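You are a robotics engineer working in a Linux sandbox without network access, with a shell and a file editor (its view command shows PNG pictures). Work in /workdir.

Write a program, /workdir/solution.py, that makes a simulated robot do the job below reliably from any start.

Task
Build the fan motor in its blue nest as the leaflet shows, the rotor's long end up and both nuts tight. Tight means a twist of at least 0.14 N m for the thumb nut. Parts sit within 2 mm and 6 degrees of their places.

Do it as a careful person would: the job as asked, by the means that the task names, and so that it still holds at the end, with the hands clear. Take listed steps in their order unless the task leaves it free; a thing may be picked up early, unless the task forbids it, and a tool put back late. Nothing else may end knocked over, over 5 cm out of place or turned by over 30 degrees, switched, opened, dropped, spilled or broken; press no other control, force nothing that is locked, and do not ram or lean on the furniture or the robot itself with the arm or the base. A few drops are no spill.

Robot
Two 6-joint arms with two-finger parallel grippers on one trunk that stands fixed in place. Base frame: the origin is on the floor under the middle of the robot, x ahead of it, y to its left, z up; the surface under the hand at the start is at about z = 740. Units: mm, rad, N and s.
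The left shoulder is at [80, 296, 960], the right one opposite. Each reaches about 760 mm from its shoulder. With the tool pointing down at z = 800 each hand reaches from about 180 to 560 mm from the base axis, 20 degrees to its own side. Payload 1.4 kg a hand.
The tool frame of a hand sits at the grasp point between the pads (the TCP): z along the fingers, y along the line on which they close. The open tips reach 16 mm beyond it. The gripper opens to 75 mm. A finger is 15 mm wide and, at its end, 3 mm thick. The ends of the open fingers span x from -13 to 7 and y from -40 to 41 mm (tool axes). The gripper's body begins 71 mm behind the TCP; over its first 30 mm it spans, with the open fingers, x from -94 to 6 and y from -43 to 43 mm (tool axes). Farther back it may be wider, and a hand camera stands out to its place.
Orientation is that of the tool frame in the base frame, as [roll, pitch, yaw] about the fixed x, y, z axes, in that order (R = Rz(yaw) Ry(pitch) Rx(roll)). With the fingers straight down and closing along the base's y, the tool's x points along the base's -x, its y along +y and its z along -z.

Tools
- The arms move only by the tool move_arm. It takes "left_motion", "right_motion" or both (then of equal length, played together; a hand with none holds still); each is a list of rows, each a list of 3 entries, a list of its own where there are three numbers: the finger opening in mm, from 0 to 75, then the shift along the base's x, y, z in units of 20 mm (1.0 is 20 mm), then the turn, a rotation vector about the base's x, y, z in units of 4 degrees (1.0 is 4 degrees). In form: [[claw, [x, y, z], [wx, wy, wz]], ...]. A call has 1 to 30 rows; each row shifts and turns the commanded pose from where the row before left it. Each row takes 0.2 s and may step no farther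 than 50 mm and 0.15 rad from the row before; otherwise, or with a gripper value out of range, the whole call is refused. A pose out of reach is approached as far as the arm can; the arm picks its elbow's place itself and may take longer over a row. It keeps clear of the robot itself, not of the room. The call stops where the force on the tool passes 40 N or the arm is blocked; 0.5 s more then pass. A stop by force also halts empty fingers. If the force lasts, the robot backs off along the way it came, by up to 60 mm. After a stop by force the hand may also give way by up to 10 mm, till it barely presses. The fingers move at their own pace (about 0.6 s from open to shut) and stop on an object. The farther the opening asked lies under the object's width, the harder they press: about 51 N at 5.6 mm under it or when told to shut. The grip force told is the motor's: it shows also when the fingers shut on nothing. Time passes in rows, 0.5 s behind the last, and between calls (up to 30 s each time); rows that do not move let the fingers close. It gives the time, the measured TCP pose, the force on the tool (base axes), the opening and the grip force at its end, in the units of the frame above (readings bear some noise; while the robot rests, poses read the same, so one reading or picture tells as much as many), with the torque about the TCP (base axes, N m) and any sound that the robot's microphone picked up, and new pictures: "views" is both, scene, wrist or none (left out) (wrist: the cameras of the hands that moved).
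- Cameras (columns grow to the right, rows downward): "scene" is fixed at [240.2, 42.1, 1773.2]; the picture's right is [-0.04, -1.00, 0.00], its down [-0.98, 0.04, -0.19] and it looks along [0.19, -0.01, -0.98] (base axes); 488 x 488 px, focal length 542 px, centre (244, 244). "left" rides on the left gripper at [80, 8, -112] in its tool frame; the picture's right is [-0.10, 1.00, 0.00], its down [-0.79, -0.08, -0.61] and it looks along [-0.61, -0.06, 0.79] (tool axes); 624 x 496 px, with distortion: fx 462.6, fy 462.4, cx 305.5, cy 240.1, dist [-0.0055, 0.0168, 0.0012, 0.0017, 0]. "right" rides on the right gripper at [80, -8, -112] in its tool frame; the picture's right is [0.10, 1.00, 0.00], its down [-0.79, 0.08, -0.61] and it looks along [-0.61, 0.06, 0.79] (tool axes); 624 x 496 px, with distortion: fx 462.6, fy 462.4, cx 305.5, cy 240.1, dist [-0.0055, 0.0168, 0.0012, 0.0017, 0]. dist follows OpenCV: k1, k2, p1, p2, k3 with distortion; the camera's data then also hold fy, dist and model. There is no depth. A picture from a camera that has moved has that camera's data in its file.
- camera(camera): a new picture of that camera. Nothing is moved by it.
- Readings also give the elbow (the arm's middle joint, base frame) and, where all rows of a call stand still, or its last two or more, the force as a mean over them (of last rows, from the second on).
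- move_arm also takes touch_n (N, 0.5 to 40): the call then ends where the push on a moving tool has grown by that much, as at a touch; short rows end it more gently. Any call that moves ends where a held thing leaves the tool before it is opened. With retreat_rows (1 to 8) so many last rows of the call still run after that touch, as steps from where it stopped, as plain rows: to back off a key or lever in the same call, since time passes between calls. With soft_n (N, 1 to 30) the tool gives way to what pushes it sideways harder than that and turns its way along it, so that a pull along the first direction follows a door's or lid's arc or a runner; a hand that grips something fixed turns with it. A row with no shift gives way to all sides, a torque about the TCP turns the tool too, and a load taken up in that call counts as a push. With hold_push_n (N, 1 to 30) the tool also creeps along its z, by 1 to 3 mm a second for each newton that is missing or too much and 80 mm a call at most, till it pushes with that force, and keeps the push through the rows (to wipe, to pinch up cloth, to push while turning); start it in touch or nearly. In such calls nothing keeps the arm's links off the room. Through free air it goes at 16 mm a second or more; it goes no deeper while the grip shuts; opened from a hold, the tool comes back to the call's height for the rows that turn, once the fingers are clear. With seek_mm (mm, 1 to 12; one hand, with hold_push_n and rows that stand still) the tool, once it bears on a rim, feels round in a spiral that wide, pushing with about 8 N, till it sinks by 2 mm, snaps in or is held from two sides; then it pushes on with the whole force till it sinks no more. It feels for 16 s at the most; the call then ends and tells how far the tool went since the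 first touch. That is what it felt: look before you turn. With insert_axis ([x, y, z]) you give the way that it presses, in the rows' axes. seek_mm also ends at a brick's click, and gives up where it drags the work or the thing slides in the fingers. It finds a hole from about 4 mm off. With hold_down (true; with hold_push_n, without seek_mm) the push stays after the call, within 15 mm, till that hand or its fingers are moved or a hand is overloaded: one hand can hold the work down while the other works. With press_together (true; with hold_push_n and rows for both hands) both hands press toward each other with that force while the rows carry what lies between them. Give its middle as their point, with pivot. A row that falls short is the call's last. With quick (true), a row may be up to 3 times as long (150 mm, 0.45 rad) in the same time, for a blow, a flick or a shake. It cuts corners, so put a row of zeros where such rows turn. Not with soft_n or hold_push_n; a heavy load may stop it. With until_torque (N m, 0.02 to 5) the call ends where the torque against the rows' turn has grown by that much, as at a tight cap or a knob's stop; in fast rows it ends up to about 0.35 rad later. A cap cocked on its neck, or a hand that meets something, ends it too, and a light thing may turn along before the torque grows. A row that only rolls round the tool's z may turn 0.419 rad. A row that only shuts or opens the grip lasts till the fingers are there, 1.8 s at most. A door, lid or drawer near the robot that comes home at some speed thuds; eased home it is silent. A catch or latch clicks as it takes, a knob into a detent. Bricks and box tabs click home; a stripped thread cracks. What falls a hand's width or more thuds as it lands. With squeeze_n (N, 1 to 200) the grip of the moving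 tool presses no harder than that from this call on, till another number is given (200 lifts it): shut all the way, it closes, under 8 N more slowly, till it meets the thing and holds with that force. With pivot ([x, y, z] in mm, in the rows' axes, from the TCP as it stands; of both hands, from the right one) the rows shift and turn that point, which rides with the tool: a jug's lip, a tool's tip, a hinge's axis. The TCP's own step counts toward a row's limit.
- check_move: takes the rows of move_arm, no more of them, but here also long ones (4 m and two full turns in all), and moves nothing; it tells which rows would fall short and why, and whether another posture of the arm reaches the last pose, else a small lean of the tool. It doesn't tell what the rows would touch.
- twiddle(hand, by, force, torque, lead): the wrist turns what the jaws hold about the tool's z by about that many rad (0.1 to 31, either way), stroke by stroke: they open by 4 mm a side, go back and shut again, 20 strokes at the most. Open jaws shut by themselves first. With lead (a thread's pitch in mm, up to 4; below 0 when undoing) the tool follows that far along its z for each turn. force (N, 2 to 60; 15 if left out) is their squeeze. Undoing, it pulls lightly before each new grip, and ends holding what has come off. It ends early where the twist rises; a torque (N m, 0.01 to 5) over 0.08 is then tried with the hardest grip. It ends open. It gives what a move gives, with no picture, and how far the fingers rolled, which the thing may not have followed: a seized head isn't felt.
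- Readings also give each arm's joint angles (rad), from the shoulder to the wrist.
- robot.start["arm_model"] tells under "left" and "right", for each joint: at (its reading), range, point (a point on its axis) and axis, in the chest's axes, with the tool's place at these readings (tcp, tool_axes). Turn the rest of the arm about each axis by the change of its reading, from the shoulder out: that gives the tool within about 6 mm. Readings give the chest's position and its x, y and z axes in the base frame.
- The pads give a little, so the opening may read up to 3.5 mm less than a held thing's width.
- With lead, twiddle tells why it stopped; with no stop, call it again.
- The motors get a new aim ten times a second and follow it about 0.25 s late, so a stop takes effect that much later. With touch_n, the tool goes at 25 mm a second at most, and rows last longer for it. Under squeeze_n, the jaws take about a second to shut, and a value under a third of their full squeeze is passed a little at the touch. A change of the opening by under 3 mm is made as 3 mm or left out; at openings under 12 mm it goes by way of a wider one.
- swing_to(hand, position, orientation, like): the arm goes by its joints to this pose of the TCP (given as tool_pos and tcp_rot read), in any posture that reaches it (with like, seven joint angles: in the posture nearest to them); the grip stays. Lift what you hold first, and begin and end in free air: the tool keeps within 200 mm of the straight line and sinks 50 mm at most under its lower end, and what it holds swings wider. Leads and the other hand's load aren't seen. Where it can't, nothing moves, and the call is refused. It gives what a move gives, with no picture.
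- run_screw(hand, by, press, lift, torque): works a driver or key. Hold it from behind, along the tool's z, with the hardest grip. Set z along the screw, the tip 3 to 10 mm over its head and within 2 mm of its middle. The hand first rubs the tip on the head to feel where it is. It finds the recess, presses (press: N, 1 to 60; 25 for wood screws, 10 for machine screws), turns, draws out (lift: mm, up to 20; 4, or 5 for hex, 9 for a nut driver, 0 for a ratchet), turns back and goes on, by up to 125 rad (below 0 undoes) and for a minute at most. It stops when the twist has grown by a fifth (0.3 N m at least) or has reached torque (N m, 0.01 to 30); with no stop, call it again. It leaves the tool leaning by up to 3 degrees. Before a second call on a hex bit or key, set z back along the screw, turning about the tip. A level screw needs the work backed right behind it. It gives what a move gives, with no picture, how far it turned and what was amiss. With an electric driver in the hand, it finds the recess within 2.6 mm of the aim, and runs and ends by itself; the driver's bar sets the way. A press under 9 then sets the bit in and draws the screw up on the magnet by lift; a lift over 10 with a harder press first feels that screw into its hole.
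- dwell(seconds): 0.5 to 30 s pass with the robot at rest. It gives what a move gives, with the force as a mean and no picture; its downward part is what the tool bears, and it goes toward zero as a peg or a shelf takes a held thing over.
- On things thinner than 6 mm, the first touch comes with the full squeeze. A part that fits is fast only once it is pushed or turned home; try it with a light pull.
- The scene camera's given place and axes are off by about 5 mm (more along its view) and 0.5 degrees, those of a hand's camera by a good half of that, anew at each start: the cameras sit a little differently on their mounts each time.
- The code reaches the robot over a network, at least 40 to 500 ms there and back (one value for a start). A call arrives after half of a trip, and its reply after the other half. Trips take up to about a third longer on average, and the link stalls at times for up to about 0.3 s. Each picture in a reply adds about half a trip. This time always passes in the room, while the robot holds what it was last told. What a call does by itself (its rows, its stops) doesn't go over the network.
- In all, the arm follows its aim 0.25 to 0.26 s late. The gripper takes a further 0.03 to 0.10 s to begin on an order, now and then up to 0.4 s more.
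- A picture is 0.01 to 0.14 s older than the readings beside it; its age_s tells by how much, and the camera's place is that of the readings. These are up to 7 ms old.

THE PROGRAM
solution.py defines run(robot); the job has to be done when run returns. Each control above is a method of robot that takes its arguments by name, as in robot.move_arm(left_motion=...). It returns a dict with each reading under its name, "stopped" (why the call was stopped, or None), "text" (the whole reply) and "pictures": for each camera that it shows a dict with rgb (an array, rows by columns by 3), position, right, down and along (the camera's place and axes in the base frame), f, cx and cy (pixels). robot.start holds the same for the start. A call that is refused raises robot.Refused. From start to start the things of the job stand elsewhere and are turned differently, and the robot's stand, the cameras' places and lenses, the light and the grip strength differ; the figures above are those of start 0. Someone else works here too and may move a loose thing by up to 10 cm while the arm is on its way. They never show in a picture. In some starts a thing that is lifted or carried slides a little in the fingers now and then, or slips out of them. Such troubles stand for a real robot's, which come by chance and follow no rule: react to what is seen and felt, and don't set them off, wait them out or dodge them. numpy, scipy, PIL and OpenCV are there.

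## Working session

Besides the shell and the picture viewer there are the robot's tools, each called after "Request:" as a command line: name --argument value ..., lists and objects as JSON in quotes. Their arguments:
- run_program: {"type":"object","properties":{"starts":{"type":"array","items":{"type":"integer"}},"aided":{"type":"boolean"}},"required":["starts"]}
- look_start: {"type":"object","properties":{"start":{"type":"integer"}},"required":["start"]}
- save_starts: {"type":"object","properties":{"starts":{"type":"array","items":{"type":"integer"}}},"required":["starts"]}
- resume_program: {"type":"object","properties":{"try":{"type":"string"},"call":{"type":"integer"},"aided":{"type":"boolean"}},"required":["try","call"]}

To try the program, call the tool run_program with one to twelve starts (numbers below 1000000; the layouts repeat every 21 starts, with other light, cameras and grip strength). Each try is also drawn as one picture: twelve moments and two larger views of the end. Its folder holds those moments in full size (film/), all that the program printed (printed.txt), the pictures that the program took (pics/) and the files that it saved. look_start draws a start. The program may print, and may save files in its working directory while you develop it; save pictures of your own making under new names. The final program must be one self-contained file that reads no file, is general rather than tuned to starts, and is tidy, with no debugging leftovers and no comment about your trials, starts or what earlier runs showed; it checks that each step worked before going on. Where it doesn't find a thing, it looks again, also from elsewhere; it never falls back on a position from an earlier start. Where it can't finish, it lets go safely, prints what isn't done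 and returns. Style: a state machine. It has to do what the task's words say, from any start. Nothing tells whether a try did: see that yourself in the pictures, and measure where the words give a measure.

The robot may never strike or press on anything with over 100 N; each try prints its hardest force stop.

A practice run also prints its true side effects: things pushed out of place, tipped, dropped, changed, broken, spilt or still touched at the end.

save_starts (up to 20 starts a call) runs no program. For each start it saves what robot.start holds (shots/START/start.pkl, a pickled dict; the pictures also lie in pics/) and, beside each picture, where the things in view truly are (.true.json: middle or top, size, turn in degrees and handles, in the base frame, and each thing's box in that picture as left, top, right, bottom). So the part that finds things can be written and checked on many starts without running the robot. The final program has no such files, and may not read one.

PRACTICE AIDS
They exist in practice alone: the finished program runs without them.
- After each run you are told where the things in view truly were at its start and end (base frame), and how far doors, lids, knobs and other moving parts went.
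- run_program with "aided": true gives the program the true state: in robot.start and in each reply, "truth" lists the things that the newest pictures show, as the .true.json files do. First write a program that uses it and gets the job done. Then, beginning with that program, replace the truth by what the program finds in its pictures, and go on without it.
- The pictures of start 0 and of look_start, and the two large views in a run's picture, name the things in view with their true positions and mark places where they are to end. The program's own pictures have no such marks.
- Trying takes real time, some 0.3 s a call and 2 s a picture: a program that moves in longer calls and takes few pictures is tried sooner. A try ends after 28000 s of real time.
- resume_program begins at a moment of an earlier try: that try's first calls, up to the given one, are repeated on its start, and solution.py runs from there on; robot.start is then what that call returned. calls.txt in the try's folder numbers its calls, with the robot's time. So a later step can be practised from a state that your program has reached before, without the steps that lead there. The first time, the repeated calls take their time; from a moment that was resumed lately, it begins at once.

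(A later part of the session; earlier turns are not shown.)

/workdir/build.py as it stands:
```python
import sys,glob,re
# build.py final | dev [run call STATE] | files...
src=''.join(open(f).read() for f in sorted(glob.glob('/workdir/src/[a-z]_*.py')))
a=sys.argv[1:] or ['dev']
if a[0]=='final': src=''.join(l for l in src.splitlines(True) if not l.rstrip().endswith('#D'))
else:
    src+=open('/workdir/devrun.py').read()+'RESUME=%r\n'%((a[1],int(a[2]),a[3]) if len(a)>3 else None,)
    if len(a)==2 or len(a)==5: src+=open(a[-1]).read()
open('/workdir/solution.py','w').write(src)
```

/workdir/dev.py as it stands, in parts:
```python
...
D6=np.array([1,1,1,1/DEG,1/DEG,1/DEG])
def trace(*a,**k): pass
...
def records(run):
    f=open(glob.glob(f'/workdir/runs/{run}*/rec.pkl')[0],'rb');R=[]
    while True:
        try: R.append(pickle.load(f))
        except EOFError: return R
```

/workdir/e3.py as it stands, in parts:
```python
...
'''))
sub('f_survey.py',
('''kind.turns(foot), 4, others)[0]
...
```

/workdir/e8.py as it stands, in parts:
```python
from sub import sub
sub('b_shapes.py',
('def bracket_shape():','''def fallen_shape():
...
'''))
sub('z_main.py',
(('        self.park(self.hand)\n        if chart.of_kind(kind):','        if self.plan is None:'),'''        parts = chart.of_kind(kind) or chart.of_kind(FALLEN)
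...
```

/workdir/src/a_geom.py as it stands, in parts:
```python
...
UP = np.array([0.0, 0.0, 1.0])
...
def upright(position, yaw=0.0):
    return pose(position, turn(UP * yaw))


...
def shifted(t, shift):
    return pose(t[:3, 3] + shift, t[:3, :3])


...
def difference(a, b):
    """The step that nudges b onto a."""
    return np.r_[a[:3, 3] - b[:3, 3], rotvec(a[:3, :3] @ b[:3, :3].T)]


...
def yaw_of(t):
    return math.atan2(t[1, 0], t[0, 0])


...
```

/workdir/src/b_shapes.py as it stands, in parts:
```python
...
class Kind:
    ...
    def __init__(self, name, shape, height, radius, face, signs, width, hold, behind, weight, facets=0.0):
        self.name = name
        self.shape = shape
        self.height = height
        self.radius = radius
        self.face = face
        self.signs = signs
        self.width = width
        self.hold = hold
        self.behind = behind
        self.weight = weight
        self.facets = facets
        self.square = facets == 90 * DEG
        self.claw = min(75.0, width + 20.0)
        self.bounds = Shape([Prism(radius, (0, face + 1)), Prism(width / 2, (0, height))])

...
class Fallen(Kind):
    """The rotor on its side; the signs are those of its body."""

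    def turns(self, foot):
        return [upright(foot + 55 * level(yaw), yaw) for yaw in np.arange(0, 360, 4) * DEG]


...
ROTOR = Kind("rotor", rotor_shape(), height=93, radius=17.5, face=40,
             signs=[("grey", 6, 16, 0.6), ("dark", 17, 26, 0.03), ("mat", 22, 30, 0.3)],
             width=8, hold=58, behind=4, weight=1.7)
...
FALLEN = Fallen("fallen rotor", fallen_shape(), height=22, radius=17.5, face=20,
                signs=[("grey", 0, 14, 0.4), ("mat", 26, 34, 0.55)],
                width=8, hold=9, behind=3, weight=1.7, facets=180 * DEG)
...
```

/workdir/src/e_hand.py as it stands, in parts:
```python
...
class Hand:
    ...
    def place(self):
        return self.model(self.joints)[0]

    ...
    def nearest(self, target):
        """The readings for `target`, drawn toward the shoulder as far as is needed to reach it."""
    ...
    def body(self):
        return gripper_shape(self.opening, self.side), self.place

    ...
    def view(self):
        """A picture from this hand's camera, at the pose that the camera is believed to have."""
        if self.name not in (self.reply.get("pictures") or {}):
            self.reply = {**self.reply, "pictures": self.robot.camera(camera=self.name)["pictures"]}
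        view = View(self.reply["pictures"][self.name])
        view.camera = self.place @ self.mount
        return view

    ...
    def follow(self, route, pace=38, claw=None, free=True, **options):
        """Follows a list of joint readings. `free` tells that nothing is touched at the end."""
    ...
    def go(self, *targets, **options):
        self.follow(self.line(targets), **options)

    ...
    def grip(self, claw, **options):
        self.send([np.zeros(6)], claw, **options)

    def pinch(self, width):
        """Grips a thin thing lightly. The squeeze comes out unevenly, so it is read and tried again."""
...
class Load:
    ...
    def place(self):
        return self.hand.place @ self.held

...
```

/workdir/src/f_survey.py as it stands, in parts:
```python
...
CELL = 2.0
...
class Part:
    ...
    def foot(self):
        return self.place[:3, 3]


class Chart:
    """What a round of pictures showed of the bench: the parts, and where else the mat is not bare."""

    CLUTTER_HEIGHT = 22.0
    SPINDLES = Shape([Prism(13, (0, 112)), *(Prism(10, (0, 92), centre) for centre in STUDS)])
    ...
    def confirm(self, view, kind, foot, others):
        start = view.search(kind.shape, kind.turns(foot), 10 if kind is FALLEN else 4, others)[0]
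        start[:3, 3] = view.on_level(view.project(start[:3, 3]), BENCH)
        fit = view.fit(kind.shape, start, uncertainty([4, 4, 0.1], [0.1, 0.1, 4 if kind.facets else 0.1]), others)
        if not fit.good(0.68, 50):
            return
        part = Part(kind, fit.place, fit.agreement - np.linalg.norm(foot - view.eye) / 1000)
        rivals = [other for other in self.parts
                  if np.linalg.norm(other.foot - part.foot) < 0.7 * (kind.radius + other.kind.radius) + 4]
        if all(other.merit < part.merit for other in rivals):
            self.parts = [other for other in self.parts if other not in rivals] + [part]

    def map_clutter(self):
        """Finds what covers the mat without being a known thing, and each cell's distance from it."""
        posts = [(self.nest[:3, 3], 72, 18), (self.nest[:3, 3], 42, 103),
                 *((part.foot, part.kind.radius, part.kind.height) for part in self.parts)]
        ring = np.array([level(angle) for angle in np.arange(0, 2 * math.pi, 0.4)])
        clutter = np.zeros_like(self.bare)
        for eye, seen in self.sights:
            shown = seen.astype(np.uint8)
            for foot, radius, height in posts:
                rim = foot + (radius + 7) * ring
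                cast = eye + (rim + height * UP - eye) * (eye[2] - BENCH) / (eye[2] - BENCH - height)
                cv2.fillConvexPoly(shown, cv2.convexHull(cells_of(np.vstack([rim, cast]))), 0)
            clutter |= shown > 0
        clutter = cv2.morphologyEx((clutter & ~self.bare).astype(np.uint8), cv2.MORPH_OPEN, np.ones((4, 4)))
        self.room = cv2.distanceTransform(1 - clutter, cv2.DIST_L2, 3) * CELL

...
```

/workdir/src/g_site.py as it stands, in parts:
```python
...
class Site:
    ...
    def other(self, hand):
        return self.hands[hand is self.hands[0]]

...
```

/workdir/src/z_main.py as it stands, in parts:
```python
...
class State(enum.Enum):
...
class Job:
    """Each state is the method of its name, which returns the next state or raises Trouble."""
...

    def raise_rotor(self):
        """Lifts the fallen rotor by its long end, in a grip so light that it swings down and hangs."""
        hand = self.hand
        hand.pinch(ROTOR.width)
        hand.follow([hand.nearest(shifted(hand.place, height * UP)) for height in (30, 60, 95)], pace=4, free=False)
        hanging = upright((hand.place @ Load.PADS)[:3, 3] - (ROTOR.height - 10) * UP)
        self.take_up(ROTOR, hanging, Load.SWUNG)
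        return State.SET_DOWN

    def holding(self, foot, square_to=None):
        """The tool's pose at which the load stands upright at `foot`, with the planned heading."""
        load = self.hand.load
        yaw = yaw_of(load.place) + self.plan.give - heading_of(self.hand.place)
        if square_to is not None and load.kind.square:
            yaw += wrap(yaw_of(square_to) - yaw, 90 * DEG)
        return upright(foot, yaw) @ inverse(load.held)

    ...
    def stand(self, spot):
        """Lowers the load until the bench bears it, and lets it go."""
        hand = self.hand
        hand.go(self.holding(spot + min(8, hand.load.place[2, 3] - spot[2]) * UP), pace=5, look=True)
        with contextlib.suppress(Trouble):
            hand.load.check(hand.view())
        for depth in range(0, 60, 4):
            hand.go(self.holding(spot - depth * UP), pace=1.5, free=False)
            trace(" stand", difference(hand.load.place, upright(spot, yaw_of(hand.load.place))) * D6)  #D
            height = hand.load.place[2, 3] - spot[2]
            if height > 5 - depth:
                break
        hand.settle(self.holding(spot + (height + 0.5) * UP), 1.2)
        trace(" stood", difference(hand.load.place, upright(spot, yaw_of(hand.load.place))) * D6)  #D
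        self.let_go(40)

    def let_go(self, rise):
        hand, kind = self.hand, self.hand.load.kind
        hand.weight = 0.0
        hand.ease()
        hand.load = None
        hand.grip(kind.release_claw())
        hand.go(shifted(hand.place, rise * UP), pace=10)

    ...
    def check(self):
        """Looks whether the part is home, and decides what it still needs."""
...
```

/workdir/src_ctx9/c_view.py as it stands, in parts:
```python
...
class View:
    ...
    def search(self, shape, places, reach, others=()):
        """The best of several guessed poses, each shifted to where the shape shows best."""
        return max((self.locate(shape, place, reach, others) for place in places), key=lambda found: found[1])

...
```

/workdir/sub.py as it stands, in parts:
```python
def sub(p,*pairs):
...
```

View /workdir/tmp/a.png

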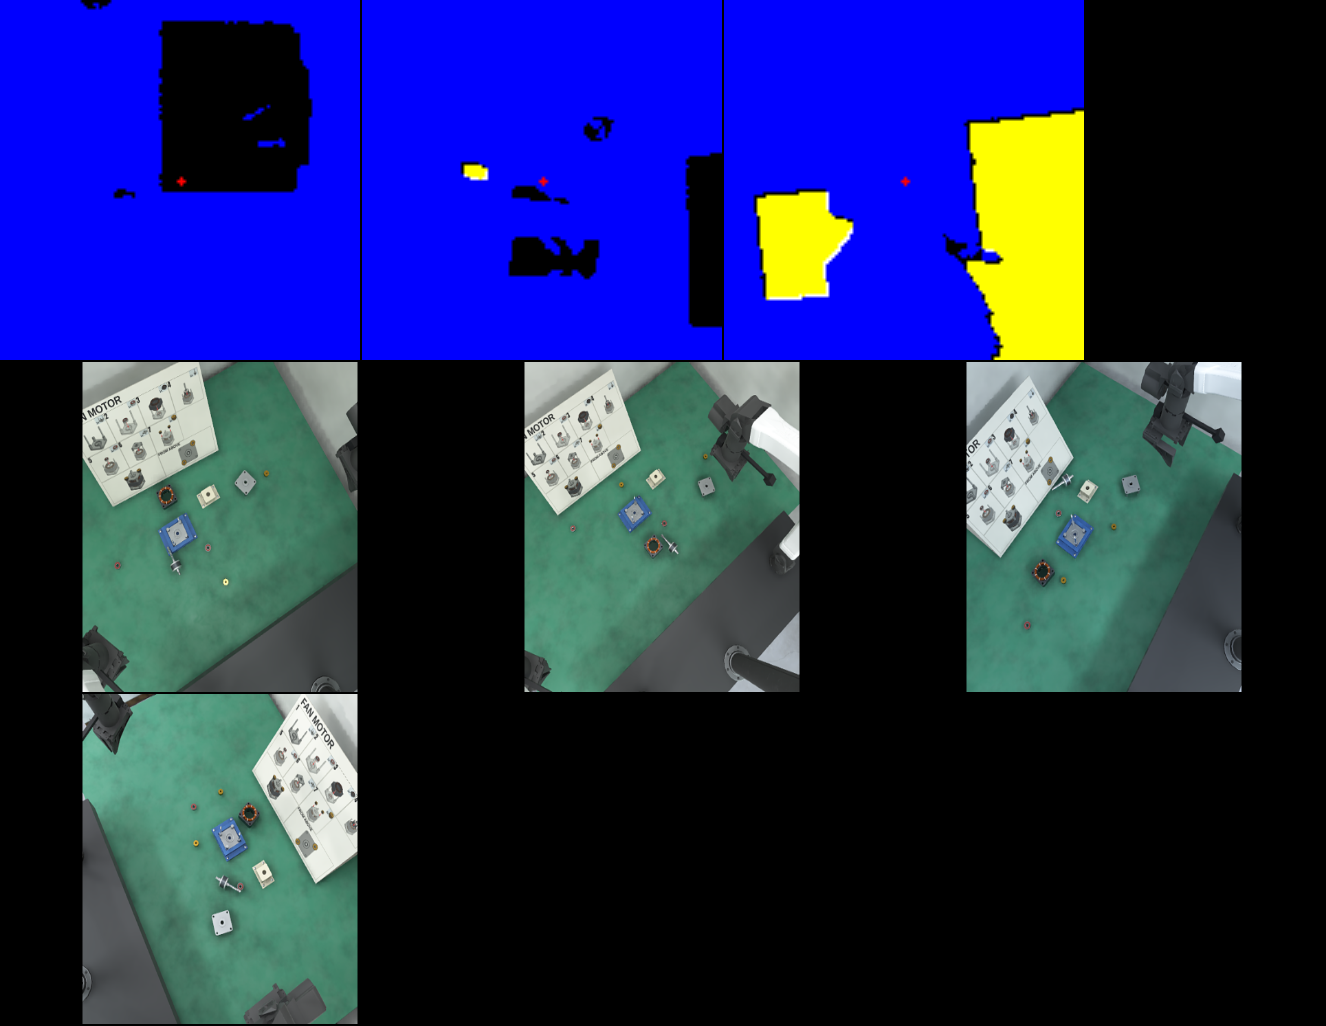

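```bash
cd /workdir && cat > a13.py <<'EOF'
from dev import *
import re
for run,a,b in (('066_start33',96,108),('066_start23',49,60),('066_start23',121,126)):
    print(run,' '.join(f"{r['n']}:{re.search(r['hand']+r'_finger_force: (\S+)',r['text'])[1]}/{r['opening']}" for r in records(run) if r['what']=='move' and a<=r['n']<=b))
EOF
python a13.py
```

```text
066_start33 96:0.0/14.1 97:7.6/7.4 98:7.7/7.4 99:7.0/7.4 100:7.0/7.4 101:7.4/7.4 102:7.8/7.4 103:7.1/7.4 104:6.9/7.4 105:7.3/7.4 106:7.2/7.4 107:6.8/7.4
066_start23 49:0.1/14.2 50:5.9/7.6 51:5.4/7.4 52:5.0/7.4 53:5.7/7.4 54:5.0/7.4 55:5.7/7.4 56:5.2/7.4 57:5.3/7.4 58:5.7/7.4 59:5.5/7.4
066_start23 121:0.1/14.2 122:4.7/7.4 123:4.6/7.4 124:52.8/6.8 125:52.2/6.8 126:52.2/6.8
```

```bash
cd /workdir && cat > x8.py <<'EOF'
def _raise(self):
    hand=self.hand
    F=lambda:hand.reply[hand.name+'_finger_force']
    for name,seq in (('0',[(0,{})]),('3,0',[(3,{}),(0,{})]),('s40',[(0,{'squeeze_n':40}),(0,{'squeeze_n':200})]),('s200,2,0',[(0,{'squeeze_n':200}),(2,{}),(0,{})])):
        o=[]
        for k in range(5):
            with contextlib.suppress(Trouble):
                hand.pinch(8);f=[F()]
                for c,kw in seq: hand.grip(c,**kw);f.append(F())
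                o.append(f)
        print(name,o)
    return State.END
Job.raise_rotor=_raise
EOF
python build.py dev 059_start115 115 RAISE_ROTOR x8.py
```

```text
(no output)
```

Request:
resume_program --try "059_start115" --call 115

```text
start 115: the program ran to its end; ended at 568 s after 202 calls; force stops 0; side effects: mo rotor is still touched; picture: runs/067_start115/film.png
truly, at the start (base frame, mm): ball bearing middle [447.0, 14.0, 743.0], turned -66.0 degrees; ball bearing middle [522.0, 347.0, 743.0], turned 114.0 degrees; wound stator middle [660.0, 298.0, 758.0], turned 90.0 degrees; rotor middle [377.0, 37.0, 786.0], turned -85.0 degrees; front motor bracket middle [386.0, 133.0, 752.0], turned 27.0 degrees; thumb nut middle [391.0, 314.0, 746.0], turned 116.0 degrees; thumb nut middle [504.0, -53.0, 746.0], turned 100.0 degrees; rear motor bracket middle [535.0, 190.0, 783.0], turned -90.0 degrees
truly, at the end (base frame, mm): ball bearing middle [534.0, 190.0, 757.0], turned -72.0 degrees; ball bearing middle [522.0, 347.0, 743.0], turned 114.0 degrees; wound stator middle [534.0, 190.0, 780.0], turned 90.0 degrees; rotor middle [453.0, 66.0, 757.0], turned -67.0 degrees; front motor bracket middle [386.0, 133.0, 752.0], turned 27.0 degrees; thumb nut middle [391.0, 314.0, 746.0], turned 116.0 degrees; thumb nut middle [504.0, -53.0, 746.0], turned 100.0 degrees; rear motor bracket middle [535.0, 190.0, 783.0], turned -90.0 degrees; motor leaflet middle [812.0, 195.0, 873.0], turned -90.0 degrees
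0 [[7.4, 7.1], [7.3, 6.8], [9.2, 9.3], [7.7, 8.4], [6.4, 7.4]]
3,0 [[4.2, 45.4, 45.2], [8.3, 8.0, 8.1], [6.5, 6.4, 6.7], [7.1, 7.4, 7.4], [6.4, 6.9, 6.0]]
s40 [[7.7, 44.0, 43.3], [8.2, 42.9, 43.6], [9.1, 43.2, 43.3], [8.6, 43.8, 43.2], [8.5, 43.6, 43.4]]
s200,2,0 [[9.1, 8.6, 9.1, 8.7], [6.2, 6.7, 6.2, 6.0], [8.2, 9.1, 8.4, 8.9], [7.9, 8.2, 8.4, 8.2], [7.6, 8.7, 8.4, 8.2]]
```

```bash
cd /workdir && cat > a13.py <<'EOF'
from dev import *
import re
for d in sorted(glob.glob('runs/05[08]*')):
    run=d.split('/')[1];R=[r for r in records(run) if r['what']=='move'];F=lambda r:float(re.search(r['hand']+r'_finger_force: (\S+)',r['text'])[1])
    G=[(r['n'],F(r)) for r in R if r['options'].get('squeeze_n')==200]
    print(run,len(G),np.median([g[1] for g in G]),[g for g in G if g[1]<40],[(r['n'],F(r),r['opening']) for r in R if r['weight'] and F(r)<40])
EOF
python a13.py
cat > e9.py <<'EOF'
from sub import sub
sub('b_shapes.py',
('''the signs are those of its body."""
''','''the signs are those of its body."""

    RAISING = np.array([[0, 0, 25], [0, 0, 52], [-28, 0, 64], [-70, 0, 67]])  # the long end's way as it is tipped up
'''),
('self.claw = min(75.0, width + 20.0)','self.claw = min(75.0, width + 20.0, 2.5 * width)'))
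sub('f_survey.py',
(('        rivals = [other','        if all(other.merit'),'''        rivals = [other for other in self.parts if part.excludes(other)]
'''),
('''        return self.place[:3, 3]
''','''        return self.place[:3, 3]

    def excludes(self, other):
        if FALLEN in (self.kind, other.kind):
            return self.kind is other.kind
        return np.linalg.norm(other.foot - self.foot) < 0.7 * (self.kind.radius + other.kind.radius) + 4
'''),
('cv2.DIST_L2, 3) * CELL','cv2.DIST_L2, 3).clip(0, 500) * CELL'))
sub('z_main.py',
(('    def raise_rotor','        hanging = '),'''    def raise_rotor(self):
        """Tips the fallen rotor up by its long end, in a grip so light that the shaft turns in it."""
        hand = self.hand
        hand.pinch(ROTOR.width)
        route = [hand.nearest(shifted(hand.place, hand.subject[:3, :3] @ way)) for way in FALLEN.RAISING]
        hand.follow(route, pace=4, free=False)
        hand.grip(0, squeeze_n=40)
'''),
(('        hand.go(self.holding(spot + min(8','        self.let_go(40)'),'''        hand.go(self.holding(spot + min(8, hand.load.place[2, 3] - spot[2]) * UP), pace=5)
        for depth in range(0, 60, 4):
            hand.go(self.holding(spot - depth * UP), pace=1.5, free=False)
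            trace(" stand", difference(hand.load.place, upright(spot, yaw_of(hand.load.place))) * D6)  #D
            height = hand.load.place[2, 3] - spot[2]
            if height > 5 - depth:
                break
        hand.go(self.holding(spot + (height + 2) * UP), pace=3, free=False, look=True)
        with contextlib.suppress(Trouble):
            hand.load.check(hand.view())
        hand.go(self.holding(spot + (height - 1.5) * UP), pace=1.5, free=False)
        trace(" stood", difference(hand.load.place, upright(spot, yaw_of(hand.load.place))) * D6)  #D
'''))
EOF
python e9.py
```

```text
050_start102 66 56.1 [(564, 0.0)] []
050_start103 46 58.0 [] []
050_start105 37 51.0 [] []
050_start107 1 52.4 [] []
050_start110 50 58.9 [(65, 0.1), (684, 0.1)] []
050_start111 76 51.0 [(226, 0.0), (670, 0.0)] []
050_start93 62 52.0 [(141, 0.0), (275, 0.1), (768, 0.0)] [(139, 39.7, 0.0), (273, 37.2, 0.0), (274, 37.2, 0.0)]
050_start99 1 59.1 [] []
058_start112 36 57.849999999999994 [] []
058_start114 31 52.0 [] []
058_start115 4 54.85 [(103, 0.1)] []
058_start116 35 59.9 [] []
058_start117 35 57.0 [] []
058_start118 45 54.1 [] []
058_start119 46 60.0 [] []
058_start120 37 59.0 [(176, 0.1)] []
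```

```bash
cd /workdir && ls && wc -l src/*.py && cat build.py && cat x9.py && cat sm.py
```

```text
a1.py
a10.py
a11.py
a12.py
a13.py
a14.py
a2.py
a3.py
a4.py
a5.py
a6.py
a7.py
a8.py
a9.py
an21.py
build.py
crop.py
dev.py
devrun.py
e1.py
e2.py
e3.py
e4.py
e5.py
e6.py
e7.py
e8.py
e9.py
exp1.py
lg.sh
nl.py
old
parts_dev.py
pics
plot.py
pp.py
runs
scenes.py
shots
sm.py
solution.py
src
src_ctx9
st.py
start0
sub.py
t1.py
t2.py
t3.py
tile.py
tmp
x1.py
x2.py
x3.py
x4.py
x5.py
x6.py
x7.py
x8.py
x9.py
   280 src/a_geom.py
   292 src/b_shapes.py
   149 src/c_view.py
    59 src/d_arm.py
   435 src/e_hand.py
   189 src/f_survey.py
   224 src/g_site.py
   623 src/z_main.py
  2251 total
import sys,glob,re
# build.py final | dev [run call STATE] | files...
src=''.join(open(f).read() for f in sorted(glob.glob('/workdir/src/[a-z]_*.py')))
a=sys.argv[1:] or ['dev']
if a[0]=='final': src=''.join(l for l in src.splitlines(True) if not l.rstrip().endswith('#D'))
else:
    src+=open('/workdir/devrun.py').read()+'RESUME=%r\n'%((a[1],int(a[2]),a[3]) if len(a)>3 else None,)
    if len(a)==2 or len(a)==5: src+=open(a[-1]).read()
open('/workdir/solution.py','w').write(src)
# topples the rotor, to practise standing it up
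import random
def _T(self,w):
    r=self.robot.camera(camera=self.hand.name)
    print(w,*[(*map(int,t['centre'][:2]),t.get('tilt')) for t in r.get('truth') or [] if t['name']=='rotor'],end=' ')
def _insert(self):
    hand=self.hand;self.cycles=getattr(self,'cycles',0)+1
    if self.cycles>3: _lg(self,40);return State.END
    for k in range(20):
        try: hand.go(nudged(hand.place,np.r_[0,0,-16,level(random.uniform(0,6.3))*10*DEG]),pace=6,free=False);break
        except Trouble: pass
    _lg(self,40);self.counts.clear();self.site.mishaps.clear();print('\n@%d tip'%self.robot.n,end=' ')
    return State.SURVEY
Job.insert=_insert
_sd=Job.set_down
Job.set_down=lambda self:_sd(self) if self.plan.part.kind is FALLEN else _insert(self)
_init=Job.__init__
def init(self,robot):
    _init(self,robot);self.steps=list(STEPS[2:])+[STEPS[1]]
Job.__init__=init
_lg=Job.let_go
def _let(self,rise):
    _T(self,'b');_lg(self,rise);_T(self,'a')
Job.let_go=_let
_rc=Job.recover
def _rec_(self):
    print('<<%d %s>>'%(self.robot.n,self.trouble[:50]),end=' ');return _rc(self)
Job.recover=_rec_
TROUBLES=3
import sys,glob,re
# short summary: only the unusual states of runs
LIM=dict(FIND_NEST=3,CALIBRATE=11,SURVEY=6,PICK=11,INSERT=14,RELEASE=5,REGRIP=14,CHECK=2,PRESS=12,RUN_DOWN=0,TIGHTEN=0,NEXT_STEP=0,FINISH=3)
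for f in sorted(sum((glob.glob(f'/workdir/runs/{a}*/log.txt') for a in sys.argv[1:]),[])):
    L=open(f).read().split('\n');out=f.split('/')[-2]+':';step=None;real=''
    S=[(i,re.match(r'== (\w+) (.*) call (\d+) pics (\d+) t (\S+) real (\d+)',l)) for i,l in enumerate(L) if l.startswith('== ')]
    for k,(i,m) in enumerate(S):
        j,n=S[k+1] if k+1<len(S) else (len(L),m);c=int(n[3])-int(m[3]);x=''
        for l in L[i:j]:
            if l.startswith('TROUBLE'): x+='<<'+l.split(' ',2)[2][:60]+'>>'
            s=re.search(r'slid \[([^]]*)\]',l)
            if s:
                v=list(map(float,s[1].split()));d=sum(a*a for a in v[:3])**.5
                if d>1.5 or abs(v[4])>3: x+=f'~{d:.0f}/{v[4]:.0f}'
            if re.search(r'\{ \d+ ',l) and not re.search(r'taken|torque grew|hardest at \d+ N \}',l): x+='{'+l.split('{')[1][:70]+'}'
        if x or c>LIM.get(m[1],-1) or m[1]=='PRESS' and 'lower' not in m[2]:
            if m[2]!=step: step=m[2];out+=f' | {step}'
            out+=f' {m[1][:4].lower()}@{m[3]}+{c}'+x
        real=m[1]+' t '+m[5]+' real '+m[6]
    print(out,'||',real)
```

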